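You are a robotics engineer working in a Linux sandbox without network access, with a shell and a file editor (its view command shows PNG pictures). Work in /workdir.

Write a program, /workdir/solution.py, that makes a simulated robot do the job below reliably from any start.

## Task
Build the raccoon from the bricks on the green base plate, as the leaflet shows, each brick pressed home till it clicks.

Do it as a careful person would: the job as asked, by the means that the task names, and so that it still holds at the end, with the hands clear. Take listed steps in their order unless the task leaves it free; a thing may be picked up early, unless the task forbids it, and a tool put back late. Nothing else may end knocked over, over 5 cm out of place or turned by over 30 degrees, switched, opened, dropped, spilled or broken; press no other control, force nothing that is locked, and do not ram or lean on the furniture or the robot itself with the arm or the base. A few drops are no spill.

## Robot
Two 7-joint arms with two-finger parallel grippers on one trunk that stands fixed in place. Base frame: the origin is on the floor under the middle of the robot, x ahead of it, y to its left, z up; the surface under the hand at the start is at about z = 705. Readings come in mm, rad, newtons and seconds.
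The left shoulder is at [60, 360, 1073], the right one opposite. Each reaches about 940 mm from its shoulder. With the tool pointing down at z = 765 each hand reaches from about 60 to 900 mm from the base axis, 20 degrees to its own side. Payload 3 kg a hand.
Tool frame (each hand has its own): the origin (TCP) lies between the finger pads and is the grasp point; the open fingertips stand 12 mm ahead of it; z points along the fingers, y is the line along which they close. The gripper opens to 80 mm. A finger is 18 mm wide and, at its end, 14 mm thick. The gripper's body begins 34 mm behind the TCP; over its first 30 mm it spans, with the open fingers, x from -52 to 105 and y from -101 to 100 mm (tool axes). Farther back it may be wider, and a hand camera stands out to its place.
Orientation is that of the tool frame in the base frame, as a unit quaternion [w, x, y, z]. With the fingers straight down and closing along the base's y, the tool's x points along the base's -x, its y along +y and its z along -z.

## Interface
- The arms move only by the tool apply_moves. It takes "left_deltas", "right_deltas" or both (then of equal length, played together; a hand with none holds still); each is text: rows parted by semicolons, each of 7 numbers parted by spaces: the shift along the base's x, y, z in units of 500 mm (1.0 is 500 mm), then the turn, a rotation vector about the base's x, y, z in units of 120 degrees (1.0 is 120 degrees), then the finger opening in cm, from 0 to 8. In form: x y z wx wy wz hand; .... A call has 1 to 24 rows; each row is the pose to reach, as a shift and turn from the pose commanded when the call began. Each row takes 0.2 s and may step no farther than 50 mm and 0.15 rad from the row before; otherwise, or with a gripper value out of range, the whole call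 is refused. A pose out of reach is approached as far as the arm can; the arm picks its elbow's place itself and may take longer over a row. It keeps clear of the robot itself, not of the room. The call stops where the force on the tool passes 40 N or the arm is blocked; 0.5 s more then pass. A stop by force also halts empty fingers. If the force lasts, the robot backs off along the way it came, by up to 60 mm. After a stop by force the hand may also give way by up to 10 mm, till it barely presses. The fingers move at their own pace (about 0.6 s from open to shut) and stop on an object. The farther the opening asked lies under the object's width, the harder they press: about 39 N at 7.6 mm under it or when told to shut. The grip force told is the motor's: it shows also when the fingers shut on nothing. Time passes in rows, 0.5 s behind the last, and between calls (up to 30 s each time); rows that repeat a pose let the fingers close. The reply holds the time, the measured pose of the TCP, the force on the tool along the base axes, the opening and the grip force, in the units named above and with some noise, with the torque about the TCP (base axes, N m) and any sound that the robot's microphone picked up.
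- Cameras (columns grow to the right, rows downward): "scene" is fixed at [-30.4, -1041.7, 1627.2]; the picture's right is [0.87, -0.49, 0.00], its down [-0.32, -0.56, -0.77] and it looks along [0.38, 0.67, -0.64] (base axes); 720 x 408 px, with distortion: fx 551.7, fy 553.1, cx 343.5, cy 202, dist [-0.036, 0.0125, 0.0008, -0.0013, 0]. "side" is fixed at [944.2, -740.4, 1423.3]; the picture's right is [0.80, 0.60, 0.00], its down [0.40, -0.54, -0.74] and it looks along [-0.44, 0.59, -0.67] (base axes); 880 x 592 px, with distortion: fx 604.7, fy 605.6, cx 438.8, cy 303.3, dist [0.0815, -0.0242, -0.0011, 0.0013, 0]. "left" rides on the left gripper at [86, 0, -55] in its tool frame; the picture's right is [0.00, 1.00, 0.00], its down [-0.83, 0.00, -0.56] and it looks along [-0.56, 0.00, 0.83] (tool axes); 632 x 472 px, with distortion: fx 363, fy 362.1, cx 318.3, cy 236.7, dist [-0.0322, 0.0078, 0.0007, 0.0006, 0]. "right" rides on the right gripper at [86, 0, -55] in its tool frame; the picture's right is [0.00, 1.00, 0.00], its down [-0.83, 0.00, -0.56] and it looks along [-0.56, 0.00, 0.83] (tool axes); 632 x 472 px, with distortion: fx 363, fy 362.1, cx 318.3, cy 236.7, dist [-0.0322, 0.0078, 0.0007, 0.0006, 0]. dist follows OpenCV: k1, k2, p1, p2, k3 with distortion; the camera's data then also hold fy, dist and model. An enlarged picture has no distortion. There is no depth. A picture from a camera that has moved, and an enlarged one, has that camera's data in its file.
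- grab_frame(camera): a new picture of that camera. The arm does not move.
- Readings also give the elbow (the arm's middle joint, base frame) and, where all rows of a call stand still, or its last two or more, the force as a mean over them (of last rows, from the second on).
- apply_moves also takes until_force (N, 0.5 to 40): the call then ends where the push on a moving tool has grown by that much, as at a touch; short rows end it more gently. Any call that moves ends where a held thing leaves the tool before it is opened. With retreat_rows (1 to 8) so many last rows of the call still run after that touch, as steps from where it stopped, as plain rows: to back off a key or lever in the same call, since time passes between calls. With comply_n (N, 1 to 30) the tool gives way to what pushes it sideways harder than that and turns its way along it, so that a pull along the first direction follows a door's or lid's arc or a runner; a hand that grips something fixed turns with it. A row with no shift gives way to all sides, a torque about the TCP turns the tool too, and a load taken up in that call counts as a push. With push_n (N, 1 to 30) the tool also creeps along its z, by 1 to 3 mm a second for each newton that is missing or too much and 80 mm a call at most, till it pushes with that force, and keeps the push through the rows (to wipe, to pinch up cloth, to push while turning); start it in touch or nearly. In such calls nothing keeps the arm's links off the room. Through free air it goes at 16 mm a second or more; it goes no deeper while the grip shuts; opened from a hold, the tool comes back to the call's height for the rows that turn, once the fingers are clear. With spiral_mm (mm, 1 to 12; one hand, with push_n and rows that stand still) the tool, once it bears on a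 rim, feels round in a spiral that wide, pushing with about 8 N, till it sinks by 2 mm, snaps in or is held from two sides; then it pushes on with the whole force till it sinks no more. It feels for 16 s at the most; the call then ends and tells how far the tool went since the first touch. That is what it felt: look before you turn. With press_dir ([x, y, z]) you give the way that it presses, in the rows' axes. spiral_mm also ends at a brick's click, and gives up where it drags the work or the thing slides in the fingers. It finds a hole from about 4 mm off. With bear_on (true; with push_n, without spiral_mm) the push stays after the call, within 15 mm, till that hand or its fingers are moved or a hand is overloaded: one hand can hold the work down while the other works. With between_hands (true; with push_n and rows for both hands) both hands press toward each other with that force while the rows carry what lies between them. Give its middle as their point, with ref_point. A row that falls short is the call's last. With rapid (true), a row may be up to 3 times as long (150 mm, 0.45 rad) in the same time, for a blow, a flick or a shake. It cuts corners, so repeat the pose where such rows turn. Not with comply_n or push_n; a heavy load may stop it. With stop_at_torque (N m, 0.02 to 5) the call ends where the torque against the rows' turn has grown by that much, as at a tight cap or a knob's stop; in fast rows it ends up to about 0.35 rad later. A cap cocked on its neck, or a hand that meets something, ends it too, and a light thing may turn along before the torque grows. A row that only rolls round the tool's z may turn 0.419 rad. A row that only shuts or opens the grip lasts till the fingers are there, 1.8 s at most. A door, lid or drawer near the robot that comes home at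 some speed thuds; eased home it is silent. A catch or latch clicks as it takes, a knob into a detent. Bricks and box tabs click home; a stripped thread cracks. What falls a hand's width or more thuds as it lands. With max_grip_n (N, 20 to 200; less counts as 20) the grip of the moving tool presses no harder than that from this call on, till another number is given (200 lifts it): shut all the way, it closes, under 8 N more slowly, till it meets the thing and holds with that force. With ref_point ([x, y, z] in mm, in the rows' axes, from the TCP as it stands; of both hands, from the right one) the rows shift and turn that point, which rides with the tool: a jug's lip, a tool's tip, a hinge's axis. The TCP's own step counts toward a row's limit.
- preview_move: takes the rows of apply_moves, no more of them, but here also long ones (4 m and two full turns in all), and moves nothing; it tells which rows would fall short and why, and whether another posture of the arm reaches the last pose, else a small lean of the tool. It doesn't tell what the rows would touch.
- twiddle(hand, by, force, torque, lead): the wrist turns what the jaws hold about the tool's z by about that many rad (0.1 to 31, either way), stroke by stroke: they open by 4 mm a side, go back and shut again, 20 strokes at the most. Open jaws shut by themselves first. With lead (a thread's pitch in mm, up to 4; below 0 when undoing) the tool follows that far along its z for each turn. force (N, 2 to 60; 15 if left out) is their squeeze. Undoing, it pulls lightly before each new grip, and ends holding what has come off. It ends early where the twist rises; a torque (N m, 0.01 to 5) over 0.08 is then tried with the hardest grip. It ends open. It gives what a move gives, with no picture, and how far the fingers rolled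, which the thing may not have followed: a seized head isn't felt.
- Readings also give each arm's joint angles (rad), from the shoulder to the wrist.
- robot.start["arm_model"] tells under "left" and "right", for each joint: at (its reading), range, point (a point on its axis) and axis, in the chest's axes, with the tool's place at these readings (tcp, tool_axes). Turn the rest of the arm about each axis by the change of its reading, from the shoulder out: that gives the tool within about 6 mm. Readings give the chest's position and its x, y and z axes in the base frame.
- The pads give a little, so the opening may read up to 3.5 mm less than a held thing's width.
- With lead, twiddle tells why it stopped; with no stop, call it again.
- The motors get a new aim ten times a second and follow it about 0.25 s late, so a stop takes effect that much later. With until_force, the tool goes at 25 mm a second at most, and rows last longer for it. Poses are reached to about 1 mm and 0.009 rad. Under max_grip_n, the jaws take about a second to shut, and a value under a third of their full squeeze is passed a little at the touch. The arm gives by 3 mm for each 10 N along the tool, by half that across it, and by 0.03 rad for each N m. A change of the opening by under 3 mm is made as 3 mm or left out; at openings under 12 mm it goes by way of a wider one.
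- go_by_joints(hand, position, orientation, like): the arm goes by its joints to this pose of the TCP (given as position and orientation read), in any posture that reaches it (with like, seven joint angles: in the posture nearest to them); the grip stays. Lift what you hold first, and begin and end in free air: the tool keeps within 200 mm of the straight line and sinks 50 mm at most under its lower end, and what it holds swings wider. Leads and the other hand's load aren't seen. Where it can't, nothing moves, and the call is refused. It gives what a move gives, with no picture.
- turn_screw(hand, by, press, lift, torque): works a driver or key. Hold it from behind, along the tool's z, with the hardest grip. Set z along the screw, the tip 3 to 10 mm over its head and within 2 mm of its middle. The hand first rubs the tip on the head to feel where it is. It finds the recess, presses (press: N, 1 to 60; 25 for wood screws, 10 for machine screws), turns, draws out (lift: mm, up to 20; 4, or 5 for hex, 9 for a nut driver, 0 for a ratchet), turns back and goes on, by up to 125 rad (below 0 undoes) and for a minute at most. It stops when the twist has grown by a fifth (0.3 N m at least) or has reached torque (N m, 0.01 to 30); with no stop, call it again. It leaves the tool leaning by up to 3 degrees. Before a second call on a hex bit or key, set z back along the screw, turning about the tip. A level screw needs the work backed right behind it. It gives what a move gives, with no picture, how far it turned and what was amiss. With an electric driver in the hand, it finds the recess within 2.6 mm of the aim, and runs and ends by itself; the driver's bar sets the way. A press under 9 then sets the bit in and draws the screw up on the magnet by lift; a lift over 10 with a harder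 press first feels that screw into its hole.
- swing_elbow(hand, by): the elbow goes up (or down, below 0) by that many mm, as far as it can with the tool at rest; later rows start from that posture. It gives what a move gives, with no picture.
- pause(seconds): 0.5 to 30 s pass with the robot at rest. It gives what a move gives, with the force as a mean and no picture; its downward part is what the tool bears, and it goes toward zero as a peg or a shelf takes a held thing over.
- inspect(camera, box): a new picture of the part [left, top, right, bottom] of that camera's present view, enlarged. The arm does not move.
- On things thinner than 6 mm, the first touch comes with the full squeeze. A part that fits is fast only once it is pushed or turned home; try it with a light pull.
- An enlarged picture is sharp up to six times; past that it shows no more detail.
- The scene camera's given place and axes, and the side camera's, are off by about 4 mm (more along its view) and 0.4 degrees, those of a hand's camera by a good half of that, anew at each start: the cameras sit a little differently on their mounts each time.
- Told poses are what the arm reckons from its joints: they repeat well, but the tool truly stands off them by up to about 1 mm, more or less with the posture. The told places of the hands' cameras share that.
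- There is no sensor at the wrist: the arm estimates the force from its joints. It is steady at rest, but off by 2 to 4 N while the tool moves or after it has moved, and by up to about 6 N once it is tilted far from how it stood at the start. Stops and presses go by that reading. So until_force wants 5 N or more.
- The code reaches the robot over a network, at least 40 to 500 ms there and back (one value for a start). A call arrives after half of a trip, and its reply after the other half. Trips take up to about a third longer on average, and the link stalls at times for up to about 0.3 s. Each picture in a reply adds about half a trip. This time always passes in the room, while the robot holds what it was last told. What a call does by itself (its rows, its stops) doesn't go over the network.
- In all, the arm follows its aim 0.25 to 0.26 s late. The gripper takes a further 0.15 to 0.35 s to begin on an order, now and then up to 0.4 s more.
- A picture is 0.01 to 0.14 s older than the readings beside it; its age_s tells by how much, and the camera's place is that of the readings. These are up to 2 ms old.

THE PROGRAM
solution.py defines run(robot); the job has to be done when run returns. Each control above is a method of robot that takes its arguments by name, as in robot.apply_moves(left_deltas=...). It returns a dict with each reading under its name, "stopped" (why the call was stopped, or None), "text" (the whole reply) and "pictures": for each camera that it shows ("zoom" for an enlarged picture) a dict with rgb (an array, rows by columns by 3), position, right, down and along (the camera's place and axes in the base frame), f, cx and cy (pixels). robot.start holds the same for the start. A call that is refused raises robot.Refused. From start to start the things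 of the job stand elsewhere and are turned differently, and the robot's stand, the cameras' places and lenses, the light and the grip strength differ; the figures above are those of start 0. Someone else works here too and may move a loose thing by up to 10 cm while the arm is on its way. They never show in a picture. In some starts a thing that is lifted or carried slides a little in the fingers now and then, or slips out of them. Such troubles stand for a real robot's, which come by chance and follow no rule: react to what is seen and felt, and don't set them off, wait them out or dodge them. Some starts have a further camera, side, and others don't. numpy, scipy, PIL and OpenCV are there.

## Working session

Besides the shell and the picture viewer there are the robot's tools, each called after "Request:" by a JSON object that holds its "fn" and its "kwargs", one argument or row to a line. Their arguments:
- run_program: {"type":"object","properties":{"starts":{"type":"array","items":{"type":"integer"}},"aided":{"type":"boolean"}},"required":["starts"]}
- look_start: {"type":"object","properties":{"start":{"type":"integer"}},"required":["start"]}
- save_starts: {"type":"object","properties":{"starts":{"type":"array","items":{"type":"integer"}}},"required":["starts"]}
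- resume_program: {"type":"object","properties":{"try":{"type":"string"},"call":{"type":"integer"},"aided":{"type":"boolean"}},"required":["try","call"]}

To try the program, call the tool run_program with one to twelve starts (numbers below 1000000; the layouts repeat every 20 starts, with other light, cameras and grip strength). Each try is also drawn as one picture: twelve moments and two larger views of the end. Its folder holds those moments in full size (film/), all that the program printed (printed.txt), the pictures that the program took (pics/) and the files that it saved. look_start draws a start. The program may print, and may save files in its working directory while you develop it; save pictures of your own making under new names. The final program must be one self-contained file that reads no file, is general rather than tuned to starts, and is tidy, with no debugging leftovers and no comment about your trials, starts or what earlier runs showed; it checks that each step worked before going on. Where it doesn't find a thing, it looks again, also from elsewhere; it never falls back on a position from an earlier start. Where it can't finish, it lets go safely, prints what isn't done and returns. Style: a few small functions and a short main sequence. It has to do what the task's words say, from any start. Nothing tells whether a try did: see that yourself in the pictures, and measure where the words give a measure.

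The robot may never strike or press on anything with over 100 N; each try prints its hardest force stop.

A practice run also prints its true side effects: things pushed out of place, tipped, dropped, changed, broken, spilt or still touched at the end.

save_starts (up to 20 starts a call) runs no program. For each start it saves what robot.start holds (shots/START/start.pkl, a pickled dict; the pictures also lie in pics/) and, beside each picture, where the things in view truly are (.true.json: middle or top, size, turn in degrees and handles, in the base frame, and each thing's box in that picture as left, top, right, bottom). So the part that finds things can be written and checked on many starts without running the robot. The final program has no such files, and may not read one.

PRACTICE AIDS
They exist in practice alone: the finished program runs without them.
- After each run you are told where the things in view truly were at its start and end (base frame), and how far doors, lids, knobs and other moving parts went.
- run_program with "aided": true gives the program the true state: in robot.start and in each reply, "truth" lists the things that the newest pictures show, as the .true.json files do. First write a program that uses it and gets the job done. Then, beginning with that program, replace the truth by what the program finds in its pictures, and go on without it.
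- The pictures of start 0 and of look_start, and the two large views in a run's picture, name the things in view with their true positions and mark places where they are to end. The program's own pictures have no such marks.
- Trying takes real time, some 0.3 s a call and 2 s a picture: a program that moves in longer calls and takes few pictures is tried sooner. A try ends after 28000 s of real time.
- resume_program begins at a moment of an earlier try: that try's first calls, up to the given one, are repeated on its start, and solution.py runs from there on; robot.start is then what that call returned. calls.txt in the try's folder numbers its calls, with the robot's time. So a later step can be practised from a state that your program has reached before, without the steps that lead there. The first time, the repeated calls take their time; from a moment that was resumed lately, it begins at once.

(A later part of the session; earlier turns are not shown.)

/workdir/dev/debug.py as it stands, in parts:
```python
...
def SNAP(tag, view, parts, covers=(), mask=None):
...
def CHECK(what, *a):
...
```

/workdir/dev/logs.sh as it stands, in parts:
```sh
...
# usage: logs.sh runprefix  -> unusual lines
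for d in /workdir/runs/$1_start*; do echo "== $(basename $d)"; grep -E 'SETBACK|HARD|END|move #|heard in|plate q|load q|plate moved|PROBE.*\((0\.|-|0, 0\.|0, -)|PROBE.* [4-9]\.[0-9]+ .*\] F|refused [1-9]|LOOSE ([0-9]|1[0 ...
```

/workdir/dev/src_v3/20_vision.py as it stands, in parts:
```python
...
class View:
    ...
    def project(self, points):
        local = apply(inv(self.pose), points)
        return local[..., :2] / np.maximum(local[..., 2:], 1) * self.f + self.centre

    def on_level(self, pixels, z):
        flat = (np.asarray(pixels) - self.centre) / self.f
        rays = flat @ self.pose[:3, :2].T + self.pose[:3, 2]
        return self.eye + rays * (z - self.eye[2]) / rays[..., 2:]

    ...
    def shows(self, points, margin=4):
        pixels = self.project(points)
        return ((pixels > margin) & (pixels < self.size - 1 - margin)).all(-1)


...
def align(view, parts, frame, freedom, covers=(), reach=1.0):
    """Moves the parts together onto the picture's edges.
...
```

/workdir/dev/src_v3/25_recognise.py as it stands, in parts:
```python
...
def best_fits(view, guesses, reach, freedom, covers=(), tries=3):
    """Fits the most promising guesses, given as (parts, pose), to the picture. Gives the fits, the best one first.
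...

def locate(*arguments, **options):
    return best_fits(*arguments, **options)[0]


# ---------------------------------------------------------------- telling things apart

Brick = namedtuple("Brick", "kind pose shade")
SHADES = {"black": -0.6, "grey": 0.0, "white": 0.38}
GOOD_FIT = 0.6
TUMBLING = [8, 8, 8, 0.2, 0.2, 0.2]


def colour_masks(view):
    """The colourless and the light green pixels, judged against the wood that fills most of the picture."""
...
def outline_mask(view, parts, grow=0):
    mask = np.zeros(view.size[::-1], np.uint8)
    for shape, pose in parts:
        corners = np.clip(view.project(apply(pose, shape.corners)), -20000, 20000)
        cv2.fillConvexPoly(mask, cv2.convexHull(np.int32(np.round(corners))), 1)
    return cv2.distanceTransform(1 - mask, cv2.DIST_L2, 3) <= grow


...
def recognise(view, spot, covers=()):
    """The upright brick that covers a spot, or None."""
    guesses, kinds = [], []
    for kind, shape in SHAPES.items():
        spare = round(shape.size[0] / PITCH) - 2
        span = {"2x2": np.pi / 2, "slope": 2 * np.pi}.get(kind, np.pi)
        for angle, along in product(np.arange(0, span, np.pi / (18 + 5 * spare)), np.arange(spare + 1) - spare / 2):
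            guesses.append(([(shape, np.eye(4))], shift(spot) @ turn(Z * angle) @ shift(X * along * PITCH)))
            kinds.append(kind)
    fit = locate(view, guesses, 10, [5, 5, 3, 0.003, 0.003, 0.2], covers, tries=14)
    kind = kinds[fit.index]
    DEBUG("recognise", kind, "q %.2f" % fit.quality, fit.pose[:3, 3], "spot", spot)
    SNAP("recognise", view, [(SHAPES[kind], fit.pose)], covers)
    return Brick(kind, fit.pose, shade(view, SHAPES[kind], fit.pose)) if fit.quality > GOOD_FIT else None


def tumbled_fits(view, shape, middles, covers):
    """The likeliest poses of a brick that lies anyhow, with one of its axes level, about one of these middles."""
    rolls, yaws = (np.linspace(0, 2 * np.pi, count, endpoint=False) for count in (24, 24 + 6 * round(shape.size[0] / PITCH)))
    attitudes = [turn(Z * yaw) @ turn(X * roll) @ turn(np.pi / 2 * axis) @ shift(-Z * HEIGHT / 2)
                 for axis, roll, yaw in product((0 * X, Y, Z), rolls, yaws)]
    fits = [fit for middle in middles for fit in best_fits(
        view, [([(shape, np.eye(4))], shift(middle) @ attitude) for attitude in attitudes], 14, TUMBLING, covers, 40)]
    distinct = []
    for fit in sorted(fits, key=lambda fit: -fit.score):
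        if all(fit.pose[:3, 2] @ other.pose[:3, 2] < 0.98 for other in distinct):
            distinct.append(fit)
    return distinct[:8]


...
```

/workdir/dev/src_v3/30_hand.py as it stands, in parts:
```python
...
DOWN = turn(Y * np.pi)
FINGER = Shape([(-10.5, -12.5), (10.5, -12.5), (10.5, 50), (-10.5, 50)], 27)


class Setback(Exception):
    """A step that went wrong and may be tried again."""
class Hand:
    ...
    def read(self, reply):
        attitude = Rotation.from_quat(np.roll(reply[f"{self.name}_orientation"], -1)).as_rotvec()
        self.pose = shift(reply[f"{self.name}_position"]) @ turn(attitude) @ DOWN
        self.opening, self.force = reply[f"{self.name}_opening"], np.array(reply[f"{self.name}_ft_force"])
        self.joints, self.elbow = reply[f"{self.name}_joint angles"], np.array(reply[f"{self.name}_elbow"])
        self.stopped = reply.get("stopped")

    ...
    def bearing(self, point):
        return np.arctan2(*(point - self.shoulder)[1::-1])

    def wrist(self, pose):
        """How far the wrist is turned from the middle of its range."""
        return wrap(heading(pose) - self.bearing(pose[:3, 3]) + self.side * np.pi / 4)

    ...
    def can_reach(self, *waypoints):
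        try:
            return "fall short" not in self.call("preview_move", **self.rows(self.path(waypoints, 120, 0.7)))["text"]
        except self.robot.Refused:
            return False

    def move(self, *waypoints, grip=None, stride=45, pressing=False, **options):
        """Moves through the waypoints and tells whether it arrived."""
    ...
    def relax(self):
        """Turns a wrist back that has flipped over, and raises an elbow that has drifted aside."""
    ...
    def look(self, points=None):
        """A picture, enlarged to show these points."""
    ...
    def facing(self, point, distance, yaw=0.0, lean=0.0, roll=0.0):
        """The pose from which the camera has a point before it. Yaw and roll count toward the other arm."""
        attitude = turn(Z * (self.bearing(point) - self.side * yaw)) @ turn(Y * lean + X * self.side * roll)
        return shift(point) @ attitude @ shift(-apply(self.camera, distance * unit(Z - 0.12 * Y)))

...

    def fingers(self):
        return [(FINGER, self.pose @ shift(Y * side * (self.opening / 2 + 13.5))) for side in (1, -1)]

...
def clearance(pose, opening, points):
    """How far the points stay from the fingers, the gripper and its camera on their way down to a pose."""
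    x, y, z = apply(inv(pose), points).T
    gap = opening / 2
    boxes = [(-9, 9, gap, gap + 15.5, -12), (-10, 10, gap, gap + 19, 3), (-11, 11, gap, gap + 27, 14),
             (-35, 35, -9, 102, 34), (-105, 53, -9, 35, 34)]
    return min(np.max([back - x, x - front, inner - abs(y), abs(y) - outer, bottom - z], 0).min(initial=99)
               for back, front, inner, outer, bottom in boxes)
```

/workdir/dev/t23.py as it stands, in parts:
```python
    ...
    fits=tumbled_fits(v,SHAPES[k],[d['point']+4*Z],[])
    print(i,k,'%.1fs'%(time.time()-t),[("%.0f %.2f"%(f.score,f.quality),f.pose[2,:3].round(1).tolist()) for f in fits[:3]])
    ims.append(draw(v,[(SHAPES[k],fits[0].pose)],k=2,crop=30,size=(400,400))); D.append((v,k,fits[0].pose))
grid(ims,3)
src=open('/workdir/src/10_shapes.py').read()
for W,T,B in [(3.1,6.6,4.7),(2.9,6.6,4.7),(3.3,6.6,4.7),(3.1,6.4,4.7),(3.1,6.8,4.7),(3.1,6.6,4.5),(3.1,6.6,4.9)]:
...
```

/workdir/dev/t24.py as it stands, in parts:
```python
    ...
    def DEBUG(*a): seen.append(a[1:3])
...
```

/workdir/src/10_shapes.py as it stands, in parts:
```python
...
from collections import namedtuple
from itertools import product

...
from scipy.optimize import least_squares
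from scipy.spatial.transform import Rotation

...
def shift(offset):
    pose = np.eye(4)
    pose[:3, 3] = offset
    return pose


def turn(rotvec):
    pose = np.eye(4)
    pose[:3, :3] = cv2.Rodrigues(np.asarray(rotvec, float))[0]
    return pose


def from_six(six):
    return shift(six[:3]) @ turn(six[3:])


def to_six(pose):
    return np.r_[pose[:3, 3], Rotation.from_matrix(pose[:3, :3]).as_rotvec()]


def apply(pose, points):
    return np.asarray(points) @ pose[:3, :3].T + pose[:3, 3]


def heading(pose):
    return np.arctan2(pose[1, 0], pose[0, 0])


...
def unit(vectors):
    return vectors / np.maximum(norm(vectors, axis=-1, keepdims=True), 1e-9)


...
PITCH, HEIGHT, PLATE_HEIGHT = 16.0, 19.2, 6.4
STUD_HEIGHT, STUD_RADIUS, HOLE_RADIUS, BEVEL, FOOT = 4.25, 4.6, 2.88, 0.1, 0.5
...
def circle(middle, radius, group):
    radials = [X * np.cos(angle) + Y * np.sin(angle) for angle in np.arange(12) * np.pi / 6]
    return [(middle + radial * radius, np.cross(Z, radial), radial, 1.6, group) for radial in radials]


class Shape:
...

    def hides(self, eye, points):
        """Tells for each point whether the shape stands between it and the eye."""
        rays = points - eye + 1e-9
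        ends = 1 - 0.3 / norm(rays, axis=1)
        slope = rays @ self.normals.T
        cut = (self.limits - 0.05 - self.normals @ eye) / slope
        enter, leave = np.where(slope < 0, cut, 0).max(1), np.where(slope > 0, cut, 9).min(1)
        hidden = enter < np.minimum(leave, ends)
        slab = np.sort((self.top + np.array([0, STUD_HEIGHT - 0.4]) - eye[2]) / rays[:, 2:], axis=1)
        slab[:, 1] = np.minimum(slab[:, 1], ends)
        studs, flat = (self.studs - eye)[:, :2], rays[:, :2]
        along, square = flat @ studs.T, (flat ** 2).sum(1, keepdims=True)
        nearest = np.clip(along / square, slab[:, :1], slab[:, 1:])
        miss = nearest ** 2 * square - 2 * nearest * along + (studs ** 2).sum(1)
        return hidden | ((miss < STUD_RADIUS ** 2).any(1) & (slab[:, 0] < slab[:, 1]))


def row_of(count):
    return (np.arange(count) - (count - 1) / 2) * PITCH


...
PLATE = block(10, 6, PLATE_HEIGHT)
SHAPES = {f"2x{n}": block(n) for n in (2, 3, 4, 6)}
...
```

```bash
cd /workdir; python3 - <<'EOF'
s=open('src/10_shapes.py').read()
s=s.replace("from itertools import product","from itertools import combinations_with_replacement, product")
s=s.replace("from scipy.spatial.transform import Rotation","from scipy.spatial import cKDTree\nfrom scipy.spatial.transform import Rotation")
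s=s.replace('''    def hides(self, eye, points):''','''    def depth(self, points):
        """How deep the deepest of the points lies inside the body."""
        return (self.limits - points @ self.normals.T).min(1).max()

    def hides(self, eye, points):''')
open('src/10_shapes.py','w').write(s)

s=open('src/25_recognise.py').read()
s=s.replace('''GOOD_FIT = 0.6
TUMBLING = [8, 8, 8, 0.2, 0.2, 0.2]
''','''FAIR_FIT, GOOD_FIT, CLOSE_FIT = 0.6, 0.65, 0.72
''')
a=s.index('def tumbled_fits')
s=s[:a]+'''def tumbled_fits(view, shape, middle, covers):
    """The likeliest poses of a brick that lies anyhow, with one of its axes about level, near this middle."""
    rolls, yaws = (np.linspace(0, 2 * np.pi, n, endpoint=False) for n in (24, 24 + 6 * round(shape.size[0] / PITCH)))
    poses = [shift(middle) @ turn(Z * yaw) @ turn(X * roll) @ turn(np.pi / 2 * axis) @ shift(-Z * HEIGHT / 2)
             for axis, roll, yaw in product((0 * X, Y, Z), rolls, yaws)]
    return best_fits(view, [(alone(shape), pose) for pose in poses], 20, [8, 8, 8, 0.2, 0.2, 0.2], covers, tries=40)
'''
s=s.replace("guesses.append(([(shape, np.eye(4))], shift(spot)","guesses.append((alone(shape), shift(spot)")
s=s.replace('''def locate(*arguments, **options):
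    return best_fits(*arguments, **options)[0]
''','''def locate(*arguments, **options):
    return best_fits(*arguments, **options)[0]


def alone(shape):
    return [(shape, np.eye(4))]
''')
open('src/25_recognise.py','w').write(s)

s=open('src/30_hand.py').read()
s=s.replace('''(-10.5, 50)], 27)
''','''(-10.5, 50)], 27)
BULGES = np.array([[53, 0, 34], [-105, 0, 34], [0, 102, 34], [0, -102, 34], [66, 0, 90]])  # of the gripper and wrist
''')
s=s.replace('''    def fingers(self):''','''    def hang(self, pose):
        """How far the gripper's body or its load reach below the grasp point."""
        points = np.vstack([BULGES, *[apply(self.camera @ place, shape.hull) for shape, place in self.load]])
        return -(points @ pose[2, :3]).min()

    def fingers(self):''')
s=s.replace("(-105, 53, -9, 35, 34)]","(-105, 53, -9, 35, 34), (-66, 66, -9, 66, 90)]")
s=s.replace("the fingers, the gripper and its camera on their way down to a pose","the fingers, the gripper, its camera and the wrist on their way in to a pose")
open('src/30_hand.py','w').write(s)
EOF
cat > src/40_site.py <<'EOF'
# ---------------------------------------------------------------- the table, and moving over it

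Step = namedtuple("Step", "colour kind pose")
TABLE_GUESS = 705.0

# The leaflet's bricks in its order: colour, kind, layer, place in studs from the plate's middle, turn in degrees.
RACCOON = [Step(colour, kind, shift([x * PITCH, y * PITCH, PLATE_HEIGHT + layer * HEIGHT]) @ turn(Z * np.radians(yaw)))
           for colour, kind, layer, x, y, yaw in [
               ("black", "2x3", 0, -3, -0.5, 90), ("black", "2x3", 0, 1, -0.5, 90), ("black", "2x2", 0, 3, 0, 0),
               ("grey", "2x6", 1, -1, 0, 0), ("white", "2x2", 1, 3, 0, 0),
               ("grey", "slope", 2, -3, 0, 0), ("white", "2x2", 2, -1, 0, 0),
               ("grey", "slope", 2, 1, 0, 180), ("black", "slope", 2, 3, 0, 0),
               ("white", "2x4", 3, -1, 0, 0),
               ("black", "2x6", 4, -1, 0, 0),
               ("grey", "2x4", 5, -1, 0, 0), ("black", "slope", 6, -2, 0, 180), ("black", "slope", 6, 0, 0, 0)]]


class Site:
    """What is known of the table: the plate with what is built on it, and the loose bricks."""

    def __init__(self):
        self.pose, self.built, self.loose, self.todo = None, alone(PLATE), [], list(RACCOON)
        self.spots = []  # where bricks have lain in the trays
        self.bumps = []  # where the fingers met something
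        self.doubts = []  # where a brick was not found from close by
        self.last_seen = None  # where a brick that is not accounted for was last

    def table(self):
        return TABLE_GUESS if self.pose is None else self.pose[2, 3]

    def parts(self):
        return [] if self.pose is None else [(shape, self.pose @ place) for shape, place in self.built]

    def everything(self, but=None):
        return self.parts() + [(SHAPES[brick.kind], brick.pose) for brick in self.loose if brick is not but]

    def obstacles(self, near, but=None, radius=200):
        """Points on what stands near a pose."""
        points = np.vstack([apply(pose, shape.edges.points) for shape, pose in self.everything(but)] + self.bumps)
        return points[norm(points[:, :2] - near[:2, 3], axis=1) < radius]

    def has_room_for(self, shape, pose):
        """Tells whether a brick could lie so, without being sunk into the table or another brick."""
        points = apply(pose, np.vstack([shape.edges.points, Z * HEIGHT / 2]))
        return (points[:, 2].min() > self.table() - 6
                and all(other.depth(apply(inv(place), points)) < 5 for other, place in self.everything()))

    def stands_free(self, brick):
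        """Tells whether an upright brick stands on the table or in a tray, away from the plate."""
        place = apply(inv(self.pose), brick.pose[:3, 3])
        return -4 < place[2] < 11 and (abs(place) > PLATE.size / 2 + 15)[:2].any()

    def safe_height(self):
        """The height at which a hand passes over everything with a brick."""
        return self.table() + max(100, self.built[-1][1][2, 3] + HEIGHT + 55)

    def lacks(self, kind):
        """Tells whether a brick of this kind that is still to be built in has not been found."""
        return sum(step.kind == kind for step in self.todo) > sum(brick.kind == kind for brick in self.loose)

    def suitable(self, step):
        """The loose bricks that suit a step. Where all of a kind are known, their order of shade tells the colours."""
        same = sorted((brick for brick in self.loose if brick.kind == step.kind), key=lambda brick: brick.shade)
        colours = sorted((other.colour for other in self.todo if other.kind == step.kind), key=SHADES.get)
        if len(same) != len(colours):
            colours = [min(SHADES, key=lambda colour: abs(SHADES[colour] - brick.shade)) for brick in same]
        return [brick for brick, colour in zip(same, colours) if colour == step.colour]


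def at_height(pose, z):
    return shift(Z * (z - pose[2, 3])) @ pose


def way_up(hand, site, pose):
    """Waypoints from a pose up to the travelling height. Close to its shoulder an arm has to stay low."""
    extra, outward = max(0, hand.hang(pose) - 25), hand.outward(pose)
    low = at_height(pose, max(pose[2, 3], site.table() + 60 + extra))
    outer = shift(unit(outward) * max(0, 330 - norm(outward))) @ low
    return [low, outer, at_height(outer, max(low[2, 3], site.safe_height() + extra))]


def reachable(hand, site, goal):
    return hand.can_reach(way_up(hand, site, hand.aim)[-1], *way_up(hand, site, goal)[::-1], goal)


def travel(hand, site, goal, grip=None):
    """Goes up, across and down to a goal. Tells whether it arrived."""
    if not hand.move(*way_up(hand, site, hand.aim)) and hand.stopped:
        return False
    hand.relax()
    return hand.move(*way_up(hand, site, goal)[::-1], goal, grip=grip)


def make_way(hand, site, *places):
    """Takes a hand up and out to its own side, away from the plate and from these places."""
    plate, *others = [hand.side * pose[1, 3] for pose in (np.eye(4) if site.pose is None else site.pose, *places)]
    goal = shift([420, hand.side * min(max([plate, *others]) + 430, plate + 600), site.table() + 290])
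    if norm((goal - hand.pose)[:3, 3]) > 40:
        travel(hand, site, goal)


def hand_for(hands, site, spot):
    """The hand that works on a spot's side of the plate, after the other one has made way."""
    hand, other = hands if spot[1] > site.pose[1, 3] else hands[::-1]
    make_way(other, site)
    return hand


def overlook(hand, site, spot, distance=430, yaw=None):
    """Brings the camera above a spot, as steeply as the arm's reach allows, or at a slant from a given side."""
    point = np.array([*spot[:2], site.table()])
    for lean in (0.6, 0.3, 0, -0.3) if yaw is None else (0,):
        goal = hand.facing(point, distance, hand.side * hand.bearing(point) / 2 if yaw is None else yaw, lean)
        goal = at_height(goal, max(goal[2, 3], site.safe_height()))
        if reachable(hand, site, goal):
            return travel(hand, site, goal)


# ---------------------------------------------------------------- finding the plate

def corners(parts, margin):
    points = np.vstack([apply(pose, shape.corners) for shape, pose in parts])
    return (points[:, None] + margin * np.vstack([np.eye(3), -np.eye(3)])).reshape(-1, 3)


def plate_guesses(view, z):
    """Poses for light green patches of about the plate's size, with its long side running to the right."""
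    lime = cv2.morphologyEx(np.uint8(colour_masks(view)[1]), cv2.MORPH_OPEN, np.ones((3, 3)))
    count, labels = cv2.connectedComponents(cv2.dilate(lime, np.ones((25, 25))))
    for label in range(1, count):
        points = view.on_level(np.argwhere((labels == label) & (lime > 0))[:, ::-1], z + PLATE_HEIGHT)
        middle, sides, angle = cv2.minAreaRect(np.float32(points[:, :2]))
        if np.allclose(sorted(sides), PLATE.size[1::-1], rtol=0.25):
            yield shift([*middle, z]) @ turn(Z * (np.radians(angle + 90 * (sides[0] < sides[1])) % np.pi - np.pi))


def fit_plate(hand, site, guesses, reach):
    """Looks at the plate with what is built on it. Gives the picture and the fit, which is None if it is not there."""
    covers = hand.covers()
    view = hand.look(corners([(shape, guesses[0] @ place) for shape, place in site.built], reach + 6))
    fit = locate(view, [(site.built, guess) for guess in guesses], reach, [5, 5, 5, 0.02, 0.02, 0.05], covers)
    plate, *bricks = [(shape, fit.pose @ place) for shape, place in site.built]
    scale = view.scale(fit.pose[:3, 3])
    near, far = (outline_mask(view, [plate], grow * scale) for grow in (4, 16))
    around = far & ~near & ~outline_mask(view, bricks + covers, 5 * scale)
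    green_around = (colour_masks(view)[1] & around).sum() / max(1, around.sum())
    DEBUG("plate q %.2f stray %.3f" % (fit.quality, green_around), to_six(fit.pose)) if fit.quality < 0.7 or green_around > 0.02 else 0
    SNAP("plate", view, [plate] + bricks, covers)
    return view, fit if fit.quality > FAIR_FIT and green_around < 0.08 else None


def find_plate(hand, site):
    """Searches the table for the plate, beginning where it was last seen."""
    spots = [(450, 0), (400, -150), (400, 150), (550, -250), (550, 250)]
    yaws = np.add.outer([0, np.pi] if len(site.built) > 1 else [0], [0, -0.06, 0.06]).ravel()
    for spot in spots if site.pose is None else [site.pose[:2, 3], *spots]:
        overlook(hand, site, spot)
        for guess in plate_guesses(hand.look(), site.table()):
            overlook(hand, site, guess[:2, 3], site.safe_height() - site.table() + 160)
            guesses = [guess @ shift(Z * z) @ turn(Z * yaw) for z, yaw in product((0, -7, 7), yaws)]
            _, fit = fit_plate(hand, site, guesses, 15)
            if fit:
                site.pose = fit.pose
                return
    raise Setback("the base plate was not found")


def calibrate(hand, site):
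    """Finds how the hand's camera really sits, from the plate seen from four sides. Tells whether that worked."""
    seen = []
    for attitude in ((-1.2, 0, 0), (0, 0, -0.55), (0.5, -0.2, 0), (1.9, 0, 0)):
        travel(hand, site, hand.facing(site.pose[:3, 3], 190, *attitude))
        view, fit = fit_plate(hand, site, [shift(Z * z) @ site.pose for z in (0, -4, 4, -8, 8, -12, 12)], 11)
        if fit:
            seen.append((view.told, inv(view.pose) @ fit.pose))

    def plate(values):
        return shift(site.pose[:3, 3] + values[6:9]) @ turn(Z * (heading(site.pose) + values[9]))

    def misses(values):
        error = from_six(values[:6])
        return np.concatenate([values[:6] / [3, 3, 5, 0.005, 0.005, 0.005]]
                              + [to_six(inv(plate(values)) @ told @ error @ local) / np.repeat([0.25, 0.002], 3)
                                 for told, local in seen])

    result = least_squares(misses, np.zeros(10), x_scale=[1, 1, 1, 0.01, 0.01, 0.01, 1, 1, 1, 0.01])
    DEBUG("calibrate", hand.name, len(seen), result.x, "worst %.1f" % abs(result.fun).max())
    if len(seen) < 4 or abs(result.fun).max() > 6:
        return False
    hand.mount_error, site.pose = from_six(result.x[:6]), plate(result.x)
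    return True


# ---------------------------------------------------------------- finding the loose bricks

STATIONS = np.array([(40, 320), (40, -340), (0, 0), (-60, 320), (-60, -340), (140, 320), (140, -340), (40, -480),
                     (0, 130), (130, -60)])  # the spots to look down on, from the plate's middle


def patches(view, parts, margin):
    """The colourless patches of a few bricks' size at most, apart from these parts: their labels and their depth."""
    plain = np.uint8(colour_masks(view)[0] & ~outline_mask(view, parts, margin))
    _, labels, stats, _ = cv2.connectedComponentsWithStats(plain)
    whole = (stats[:, :2] > 0).all(1) & (stats[:, :2] + stats[:, 2:4] < view.size).all(1) & (stats[:, 4] < 12000)
    return labels, cv2.distanceTransform(np.uint8(plain & whole[labels]), cv2.DIST_L2, 3)


def zoom_on(hand, view, mask, point):
    """An enlarged picture that shows a point and the marked part of a view."""
    patch = view.on_level(np.argwhere(mask)[:, ::-1], point[2])
    radius = min(norm(patch - point, axis=1).max() + 22, 90)
    return hand.look(point + radius * np.array([X, Y, -X, -Y]))


def survey(hand, site, spot):
    """Looks down on a part of the table and notes the upright bricks there. Gives the picture."""
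    overlook(hand, site, spot)
    wide, level = hand.look(), site.table() + 18
    scale = wide.scale(np.array([*spot, level]))
    hidden = outline_mask(wide, site.parts() + hand.covers(), 7 * scale)
    site.loose = [brick for brick in site.loose if not wide.shows(brick.pose[:3, 3], 40)
                  or hidden[tuple(np.int32(wide.project(brick.pose[:3, 3]))[::-1])]]
    labels, depth = patches(wide, site.parts() + hand.covers(), 7 * scale)
    SNAP("wide", wide, [], [], depth > 0)
    while depth.max() > 7 * scale:
        row, column = np.unravel_index(depth.argmax(), depth.shape)
        point = wide.on_level([column, row], level)
        brick = recognise(zoom_on(hand, wide, labels == labels[row, column], point), point - 14 * Z, hand.covers())
        cv2.circle(depth, (int(column), int(row)), int(20 * scale), 0, -1)
        if brick and site.stands_free(brick) and all(norm(brick.pose[:3, 3] - doubt) > 6 for doubt in site.doubts):
            depth[outline_mask(wide, [(SHAPES[brick.kind], brick.pose)], 7 * scale)] = 0
            site.loose = [other for other in site.loose if norm((other.pose - brick.pose)[:3, 3]) > 25] + [brick]
            CHECK("brick", brick)
    return wide


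def take_stock(hands, site):
    """Surveys the table part by part until all bricks are found."""
    for spot in STATIONS + site.pose[:2, 3]:
        if any(map(site.lacks, SHAPES)):
            survey(hand_for(hands, site, spot), site, spot)
    site.spots = [brick.pose[:3, 3] for brick in site.loose if brick.pose[2, 3] > site.table() + 3]
    DEBUG("LOOSE", len(site.loose), " ".join("%s:%.2f" % (b.kind, b.shade) for b in site.loose), "in trays", len(site.spots))


def suspects(hand, site, wide, spot):
    """Enlarged pictures, each with a point, of colourless patches near a spot and of the top of the model."""
    level = site.table() + 18
    scale = wide.scale(np.array([*spot, level]))
    labels, depth = patches(wide, site.everything()[1:] + hand.covers(), 4.5 * scale)
    found = [(labels == label, wide.on_level(np.argwhere(labels == label).mean(0)[::-1], level))
             for label in np.unique(labels[depth > 4 * scale])]
    found = [(zoom_on(hand, wide, mask, point), point)
             for mask, point in sorted(found, key=lambda pair: norm(pair[1][:2] - spot)) if norm(point[:2] - spot) < 230]
    if norm(site.pose[:2, 3] - spot) < 150 and len(site.built) > 1:
        view = hand.look(corners(site.parts()[1:], 45))
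        studs = np.vstack([apply(place, shape.studs) for shape, place in site.built])
        for x in row_of(4) * 2:
            height = studs[norm(studs[:, :2] - [x, 0], axis=1) < PITCH, 2].max() + STUD_HEIGHT + 12
            found.append((view, apply(site.pose, [x, 0, height])))
    return found


def examine(hand, site, kind, view, point):
    """Finds from two sides how a stray brick of this kind lies near a point. Gives None if there is none."""
    shape, covers = SHAPES[kind], site.everything()[1:]
    fits = [fit for fit in tumbled_fits(view, shape, point, covers) if site.has_room_for(shape, fit.pose)]
    DEBUG("NOTE stray?", kind, point, [("%.0f %.2f" % (fit.score, fit.quality), fit.pose[2, :3]) for fit in fits[:2]])
    CHECK("stray", view, point, site, kind, fits, covers)
    for yaw in (0.4, -1.2, 1.9) if fits and fits[0].quality > CLOSE_FIT and fits[0].score > 40 else ():
        pose = fits[0].pose
        if overlook(hand, site, pose[:2, 3], 1.2 * (site.safe_height() - site.table() + 60), yaw):
            second, ray = hand.look(corners([(shape, pose)], 25)), unit(pose[:3, 3] - view.eye)
            guesses = [(alone(shape), shift(ray * depth) @ pose) for depth in range(-9, 10, 3)]
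            fit = locate(second, guesses, 3, [2, 2, 2, 0.04, 0.04, 0.04], covers)
            DEBUG("NOTE  second", yaw, "%.0f %.2f" % (fit.score, fit.quality), "up", fit.pose[2, :3], fit.pose[:3, 3], "moved", to_six(inv(pose) @ fit.pose) * DEG)
            SNAP("second", second, [(shape, fit.pose)], covers)
            if fit.quality > CLOSE_FIT and fit.score > 30:
                return Brick(kind, fit.pose, None)


def search(hands, site, kind):
    """Looks for a lacking brick, first where it was last. Notes it if it stands free, and gives it if it does not."""
    first = site.pose[:2, 3] if site.last_seen is None else site.last_seen
    for spot in [first, *sorted(STATIONS + site.pose[:2, 3], key=lambda spot: norm(spot - first))]:
        if not site.lacks(kind):
            return None
        hand = hand_for(hands, site, spot)
        wide = survey(hand, site, spot)
        for view, point in suspects(hand, site, wide, spot) if site.lacks(kind) else ():
            stray = examine(hand, site, kind, view, point)
            if stray:
                return stray
EOF
cat > src/50_build.py <<'EOF'
# ---------------------------------------------------------------- choosing how to take a brick

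GRIP_HEIGHT, GRIP_OPENING = 20.5, 42.0
Plan = namedtuple("Plan", "cost hand brick grip opening goal")  # grip: the hand's pose on the brick


def strain(hand, pose):
    """How awkward a pose is for an arm."""
    reach = norm(hand.outward(pose))
    return ((hand.wrist(pose) / 2) ** 4 + ((reach - 450) / 250) ** 4
            + 10 * (reach < 235) + 5 * (hand.side * pose[1, 3] < -300))


def building_plans(hands, site, step):
    """Every way to take a brick for a step and set it in its place."""
    seat, twins = site.pose @ step.pose, {"slope": 1, "2x2": 4}.get(step.kind, 2)
    goals = [seat @ turn(Z * 2 * np.pi * twin / twins) for twin in range(twins)]
    sides, middle = range(1 + (step.kind == "2x2")), 3 * (step.kind == "slope")
    built = site.obstacles(seat)
    for brick in site.suitable(step):
        around = site.obstacles(brick.pose, brick)
        for goal, side, flip, along, opening in product(goals, sides, (0, np.pi), (0, -3, 3, -6, 6), (GRIP_OPENING, 37)):
            grip = turn(Z * side * np.pi / 2) @ shift([middle + along, 0, GRIP_HEIGHT]) @ turn(Z * flip)
            room = min(clearance(brick.pose @ grip, opening, around), clearance(goal @ grip, 32, built))
            cost = max(0, 3 - room) * 2 + abs(along) / 2 + (GRIP_OPENING - opening) / 2
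            for hand in hands if room > 0.5 else ():
                effort = strain(hand, brick.pose @ grip) + strain(hand, goal @ grip)
                yield Plan(cost + effort, hand, brick, grip, opening, goal)


def rolling(up):
    """How far to turn a brick about the fingers' line of closing so that it comes to rest upright, or nearer to that.

    up is where its studs point, in the axes of an upright hand.
    """
    tilt = (np.arctan2(-up[0], up[2]) + 0.5) % (2 * np.pi) - 0.5 if abs(up[1]) < 0.7 else np.pi
    return min(max(tilt - 0.5, min(tilt, 0.7)), 1.55)


def loose_grips(site, brick):
    """Ways to take a brick from above however it lies, as (cost, grip, opening, the hand's lean to lay it down)."""
    shape, around, slope = SHAPES[brick.kind], site.obstacles(brick.pose, brick), brick.kind == "slope"
    for axis, sign in product(range(slope and abs(brick.pose[2, 1]) < 0.7, 3), (1, -1)):
        across = sign * brick.pose[:3, axis]
        frame = shift(apply(brick.pose, Z * HEIGHT / 2 + X * 6 * slope))
        frame[:3, :3] = np.column_stack([unit(np.cross(across, Z)), across, unit(Z - across[2] * across)])
        points, up = apply(inv(frame) @ brick.pose, shape.hull), brick.pose[:3, 2] @ frame[:3, :3]
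        (back, right, bottom), (front, left, top), roll = points.min(0), points.max(0), rolling(up)
        if abs(across[2]) > 0.4 or left - right > 66:
            continue
        amiss = np.arccos(np.clip(apply(turn(Y * roll), up)[2], -1, 1))
        for along, depth, lean, spare in product(np.linspace(-1, 1, 5), (8, 3, -0.5, -4), (0, -0.3, 0.45), (10, 5)):
            pose = frame @ shift([along * (min(front, -back) - 8), (left + right) / 2, top - depth]) @ turn(Y * lean)
            room = clearance(pose, left - right + spare, around)
            if top - depth > bottom + 17 + 5 * abs(lean) and room > -3 and -0.35 < lean + roll < 1.45:
                cost = abs(along) + (8 - depth + 10 - spare) / 3 + 3 * abs(lean) + 2 * (axis == 2) + 8 * abs(across[2])
                yield (cost + 4 * max(0, 3 - room) + 6 * amiss + 2 * abs(lean + roll),
                       inv(brick.pose) @ pose, left - right + spare, lean + roll)


def resting_places(site, brick, grip, opening, lean):
    """Poses from which a hand that leans so may let a brick go in a tray, each with a cost."""
    shape, plan_view = SHAPES[brick.kind], cKDTree(site.obstacles(site.pose, brick, np.inf)[:, :2])
    spots = [(a + b) / 2 for a, b in combinations_with_replacement(site.spots, 2) if norm(a - b) < 200]
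    for spot in sorted(spots, key=lambda spot: -plan_view.query(spot[:2])[0])[:24]:
        around = site.obstacles(shift(spot), brick, 290)
        off_middle = norm(spot - np.mean([other for other in site.spots if norm(other - spot) < 250], 0))
        for quarter in range(4) if lean < 0.5 else [np.sign(site.pose[1, 3] - spot[1])]:  # a low wrist stays in known room
            attitude = turn(Z * quarter * np.pi / 2) @ turn(Y * lean)
            points = apply(attitude @ inv(grip), shape.edges.points)
            pose = shift(spot - [*points[:, :2].mean(0), points[:, 2].min() + 4]) @ attitude
            room = plan_view.query(points[:, :2] + pose[:2, 3])[0].min()
            lowest = max(0, site.table() + 20 - apply(pose, BULGES)[:, 2].min())
            for drop in lowest + np.array([0, 8, 16, 24] if lean > 0.5 else [0]):
                if room > 4 and clearance(shift(Z * drop) @ pose, opening, around) > 2:
                    yield max(0, 26 - room) / 3 + off_middle / 30 + drop / 6, shift(Z * drop) @ pose
                    break


def clearing_plans(hands, site, brick):
    """Ways to lift a brick out of a bad place and lay it down in a better one, turning it toward upright."""
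    for hand in hands:
        grips = [(cost + strain(hand, brick.pose @ grip), grip, *rest) for cost, grip, *rest in loose_grips(site, brick)]
        for cost, grip, opening, lean in sorted(grips, key=lambda option: option[0])[:24]:
            for more, pose in resting_places(site, brick, grip, opening, lean):
                yield Plan(cost + more + strain(hand, pose), hand, brick, grip, opening, pose @ inv(grip))


def choose(hands, site, plans):
    """The cheapest plan that the arms can carry out, or None."""
    refused = []
    for plan in sorted(plans, key=lambda plan: plan.cost):
        hand, ends = plan.hand, (plan.brick.pose @ plan.grip, plan.goal @ plan.grip)
        outlines = [np.r_[100 * hand.side, end[:3, 3] / 20, end[:3, 0] * 5] for end in ends]
        if len(refused) > 20 or any(norm(outline - other) < 1.5 for outline, other in product(outlines, refused)):
            continue
        make_way(hands[hand is hands[0]], site, *ends)
        for end, outline in zip(ends, outlines):
            outer = way_up(hand, site, end)[1]
            if clearance(outer, plan.opening, site.obstacles(outer, plan.brick)) < 0.5 or not reachable(hand, site, end):
                DEBUG("NOTE refused", hand.name, end[:3, 3], end[:3, 0], _S["reply"]["text"][:160])
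                refused.append(outline)
                break
        else:
            DEBUG("plan", plan.brick.kind, hand.name, "cost %.1f" % plan.cost, plan.grip[:3, 3], plan.opening, "wrist", np.degrees([hand.wrist(end) for end in ends]), "r %.0f" % norm(hand.outward(ends[0])), "refused", len(refused))
            return plan


# ---------------------------------------------------------------- handling bricks

def take(site, plan):
    """Looks at the plan's brick from close by and grips it."""
    hand, brick, shape = plan.hand, plan.brick, SHAPES[plan.brick.kind]
    stray = brick.shade is None
    if not travel(hand, site, brick.pose @ plan.grip @ shift(Z * 34), grip=plan.opening) and hand.stopped:
        raise Setback("the hand met something on its way")
    site.loose, site.last_seen = [other for other in site.loose if other is not brick], brick.pose[:2, 3]
    view = hand.look(corners([(shape, brick.pose)], 14))
    tilt, covers = 0.03 if stray else 0.003, hand.covers() + site.parts()[1:]
    fit = locate(view, [(alone(shape), brick.pose)], 7, [5, 5, 3, tilt, tilt, 0.1], covers)
    DEBUG("  hover q %.2f" % fit.quality, to_six(inv(brick.pose) @ fit.pose) * DEG, "z %.1f" % fit.pose[2, 3])
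    SNAP("hover", view, [(shape, fit.pose)], covers)
    if fit.quality < (GOOD_FIT if stray else CLOSE_FIT):
        site.doubts.append(brick.pose[:3, 3])
        raise Setback("the brick is not where it was seen")
    goal = fit.pose @ plan.grip
    hand.move(goal @ shift(Z * 22))
    if not hand.move(goal, stride=3, until_force=9):
        tips = product((-6, 0, 6), np.outer((-1, 1), plan.opening / 2 + np.array([4, 8, 12])).ravel(), [-11.5])
        site.bumps.append(apply(hand.pose, list(tips)))
        raise Setback("the fingers met something beside the brick")
    hand.move(grip=0)
    if abs(hand.opening + 0.8 - np.ptp(shape.hull @ plan.grip[:3, 1])) > (6 if stray else 2.5):
        raise Setback("the fingers missed the brick")
    hand.load, site.bumps, site.doubts = [(shape, inv(hand.camera) @ inv(plan.grip))], [], []


def let_go(hand, opening, rise):
    hand.load = []
    hand.move(shift(-0.3 * np.clip(hand.force[2], 0, 7) * Z) @ hand.pose, pressing=True)
    hand.move(grip=opening, pressing=True)
    hand.move(shift(Z * rise) @ hand.aim, pressing=True)


def lay_down(hand, site, pose):
    """Lowers the held brick until it touches or the hand is at this pose, and lets go."""
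    travel(hand, site, shift(Z * 30) @ pose)
    hand.move(pose, stride=3, until_force=7)
    DEBUG("NOTE laid", hand.name, hand.pose[:3, 3], "lean %.2f" % np.arccos(hand.pose[2, 2]), "short", (hand.pose - pose)[2, 3], "drop %.0f" % (apply(hand.pose @ hand.held(), hand.load[0][0].hull)[:, 2].min() - 711), "up", (hand.pose @ hand.held())[2, :3], np.array(hand.joints))
    let_go(hand, hand.opening + 8, 30)
    site.last_seen = hand.pose[:2, 3]


def move_aside(hands, site, bricks):
    """Moves one of these bricks to a roomy place."""
    plan = choose(hands, site, [plan for brick in bricks for plan in clearing_plans(hands, site, brick)])
    if plan is None:
        raise Setback("the brick cannot be reached")
    take(site, plan)
    lay_down(plan.hand, site, plan.goal @ plan.grip)


# ---------------------------------------------------------------- building

ENTERED, HOME = 3.8, 1.6  # heights over its seat under which a brick is sliding onto the studs, and is down
NUDGES = [(0, 0), (0, 0), (0.5, 0), (-0.5, 0), (0, 0.4), (0, -0.4), (0.9, 0), (-0.9, 0), (0, 0)]


def sight_load(hand, site):
    """Measures how the brick sits between the fingers. Tells whether it is seen there."""
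    shape, pose, covers = hand.load[0][0], hand.pose @ hand.held(), hand.fingers() + site.parts()
    view = hand.look(corners([(shape, pose)], 9))
    for tilts, slips in (([0], [0]), (np.arange(-0.5, 0.51, 0.07), (-6, -3, 0, 3, 6))):
        guesses = [(alone(shape), hand.pose @ shift(Z * slip) @ turn(Y * tilt) @ hand.held())
                   for tilt, slip in product(tilts, slips)]
        fit = locate(view, guesses, 8, [4, 2, 4, 0.005, 0.1, 0.005], covers, tries=6)
        DEBUG("  load q %.2f" % fit.quality, "moved", to_six(inv(pose) @ fit.pose) * DEG) if fit.quality < 0.7 or norm(to_six(inv(pose) @ fit.pose) * DEG) > 2 else 0
        if fit.quality > CLOSE_FIT:
            break
    SNAP("load", view, [(shape, fit.pose)], covers)
    held = inv(hand.pose) @ fit.pose
    if len(shape.studs) <= 4 and abs(held[0, 2]) < 0.03:  # on a short brick so small a tilt cannot be told from none
        held[:3, :3] = turn(-Y * held[0, 2])[:3, :3] @ held[:3, :3]
    if fit.quality > FAIR_FIT:
        hand.load = [(shape, inv(hand.camera) @ held)]
    return fit.quality > FAIR_FIT


def sight_model(hand, site, reach):
    """Measures where the plate stands. Gives the picture, or None if it is not near where it was."""
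    view, fit = fit_plate(hand, site, [site.pose], reach)
    if fit:
        DEBUG("  plate moved", to_six(inv(site.pose) @ fit.pose) * DEG) if norm(to_six(inv(site.pose) @ fit.pose) * DEG) > 5 else 0
        site.pose = fit.pose
        return view


def press(hand, force, done):
    """Pushes down in small steps until done() or the force is reached. Tells whether done()."""
    start, inward = hand.aim, -unit(hand.outward(hand.pose))
    for depth in np.arange(1, 16) * 1.3:
        if done() or hand.stopped or hand.force[2] > force:
            break
        pose = shift(0.04 * hand.force[2] * inward - depth * Z) @ start  # under load the arm yields outward
        hand.move(pose, pose, pressing=True)
        DEBUG("    press F", hand.force, hand.sounds[-1], "op", hand.opening)
    return done()


def over_seat(hand, site, step, height, aside=0.0, nudge=(0, 0)):
    """The hand's pose that holds its brick over the step's place."""
    return site.pose @ shift([aside, 0, height]) @ step.pose @ inv(hand.held()) @ shift([*nudge, 0])


def approach(hand, site, step):
    """Brings the held brick to just above its studs, by eye, coming in beside its neighbour."""
    CHECK("carry", hand, site, over_seat(hand, site, step, 60))
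    travel(hand, site, over_seat(hand, site, step, 60))
    for reach, way in ((8, [(25, 3), (11, 3), (11, 3)]), (4, [(6.5, 2), (6.5, 0)])):
        if not (sight_load(hand, site) and sight_model(hand, site, reach)):
            raise Setback("the brick or the plate is not where it should be")
        hand.move(*[over_seat(hand, site, step, *place) for place in way], stride=5, until_force=10)
        if hand.stopped:
            raise Setback("something is in the brick's way")


def set_down(hand, site, step):
    """Feels for the studs with the held brick, and presses it onto them."""
    def gap():
        return (hand.pose @ hand.held() - site.pose @ step.pose)[2, 3]

    def done():
        return gap() < (HOME if hand.clicks() > clicks else -2)

    clicks = hand.clicks()
    for nudge in NUDGES:
        hand.move(*[over_seat(hand, site, step, 6.5, 0, nudge)] * 2, pressing=True)
        hand.move(*[over_seat(hand, site, step, -1, 0, nudge)] * 2, stride=1.5, pressing=True)
        DEBUG("    touch F", hand.force, hand.sounds[-1])
        if press(hand, 13, done) and hand.clicks() > clicks:
            return
        sight_load(hand, site)
        sight_model(hand, site, 4)
        DEBUG("  PROBE", step.colour, step.kind, nudge, to_six(inv(site.pose @ step.pose) @ hand.pose @ hand.held()) * DEG, "F", hand.force, "held", to_six(hand.held())[:3])
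        if gap() < ENTERED:
            press(hand, 27, done)
            return
    raise Setback("the brick does not find its studs")


def height_over_seat(hand, site):
    """Looks at the newest brick of the model, if need be from afar. Gives how high it stands over its seat."""
    for again in (False, True):
        if again:
            find_plate(hand, site)
        view = sight_model(hand, site, 8)
        if view:
            *rest, (shape, seat) = site.parts()
            covers = rest + hand.covers()
            motion, quality, _ = align(view, [(shape, seat)], seat, [1, 1, 3, 0.005, 0.005, 0.02], covers, 2)
            off = to_six(inv(seat) @ motion @ seat)
            DEBUG("  VERIFY q %.2f" % quality, off * DEG, "clicks", hand.clicks())
            SNAP("verify", view, [(shape, motion @ seat)], covers)
            if quality > FAIR_FIT and norm(off[:2]) < 2.5:
                return off[2]
    raise Setback("the brick is not on its studs")


def press_with_fingertips(hand, site):
    """Presses the newest brick of the model with shut fingers."""
    shape, pose = site.parts()[-1]
    top, clicks = apply(pose, shape.studs.mean(0) * [0.6, 1, 1]) + Z * (STUD_HEIGHT + 12), hand.clicks()
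    touch = shift(top) @ turn(Z * heading(hand.aim))
    travel(hand, site, shift(Z * 30) @ touch, grip=0)
    hand.move(shift(Z * 5) @ touch)
    press(hand, 31, lambda: hand.clicks() > clicks)
    DEBUG("  HARD fingertips", hand.clicks() > clicks, "F", hand.force, "z %.1f" % (hand.pose - touch)[2, 3])
    hand.move(shift(Z * 66) @ touch)
    hand.move(grip=GRIP_OPENING)


def put(hand, site, step):
    """Builds the held brick in, and checks by ear and eye that it is home. A click between two calls is not heard."""
    clicks, site.last_seen = hand.clicks(), None
    approach(hand, site, step)
    set_down(hand, site, step)
    DEBUG("  SEATED", step.colour, step.kind, hand.clicks() > clicks, "F", hand.force, "held", to_six(hand.held())[:3], "flip", np.sign(hand.held()[0, 0]))
    let_go(hand, GRIP_OPENING, 70)
    site.built.append((SHAPES[step.kind], step.pose))
    try:
        for presses in range(4):
            if height_over_seat(hand, site) < HOME and (hand.clicks() > clicks or presses >= 2):
                site.todo.pop(0)
                return
            press_with_fingertips(hand, site)
        raise Setback("the brick does not go home")
    except Setback:
        site.built.pop()
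        raise


def free_hand(hand, site):
    """Lays down what a hand holds, or opens it."""
    if not hand.load:
        hand.move(grip=max(GRIP_OPENING, min(hand.grip, hand.opening) + 8 * (hand.grip == 0), hand.opening + 8 * (hand.grip == 0)))
        return
    kind = next(kind for kind, shape in SHAPES.items() if shape is hand.load[0][0])
    places = resting_places(site, Brick(kind, hand.pose @ hand.held(), None), inv(hand.held()), GRIP_OPENING, 0)
    poses = [pose for _, pose in sorted(places, key=lambda place: place[0] + strain(hand, place[1]))]
    lay_down(hand, site, next((pose for pose in poses[:10] if reachable(hand, site, pose)), poses[0]))


def try_step(hands, site, step):
    """Builds a step's brick in, or else does one thing that brings that nearer."""
    stray = search(hands, site, step.kind)
    if stray:
        return move_aside(hands, site, [stray])
    if not site.suitable(step):
        raise GiveUp(f"no {step.colour} {step.kind} brick was found")
    plan = choose(hands, site, building_plans(hands, site, step))
    if plan is None:
        return move_aside(hands, site, site.suitable(step))
    take(site, plan)
    as_in_leaflet = inv(plan.goal) @ site.pose @ step.pose
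    plan.hand.load = [(shape, place @ as_in_leaflet) for shape, place in plan.hand.load]
    put(plan.hand, site, step)


def add_brick(hands, site):
    """Builds the next brick in, recovering from setbacks."""
    step, trouble = site.todo[0], None
    for _ in range(14):
        CHECK("save")
        try:
            if trouble:
                recover(hands, site)
            trouble = try_step(hands, site, step)
        except Setback as setback:
            DEBUG("SETBACK", setback)
            trouble = setback
        if not site.todo or site.todo[0] is not step:
            return
    raise GiveUp(f"the {step.colour} {step.kind} brick could not be built in")
EOF
```

```text
(no output)
```

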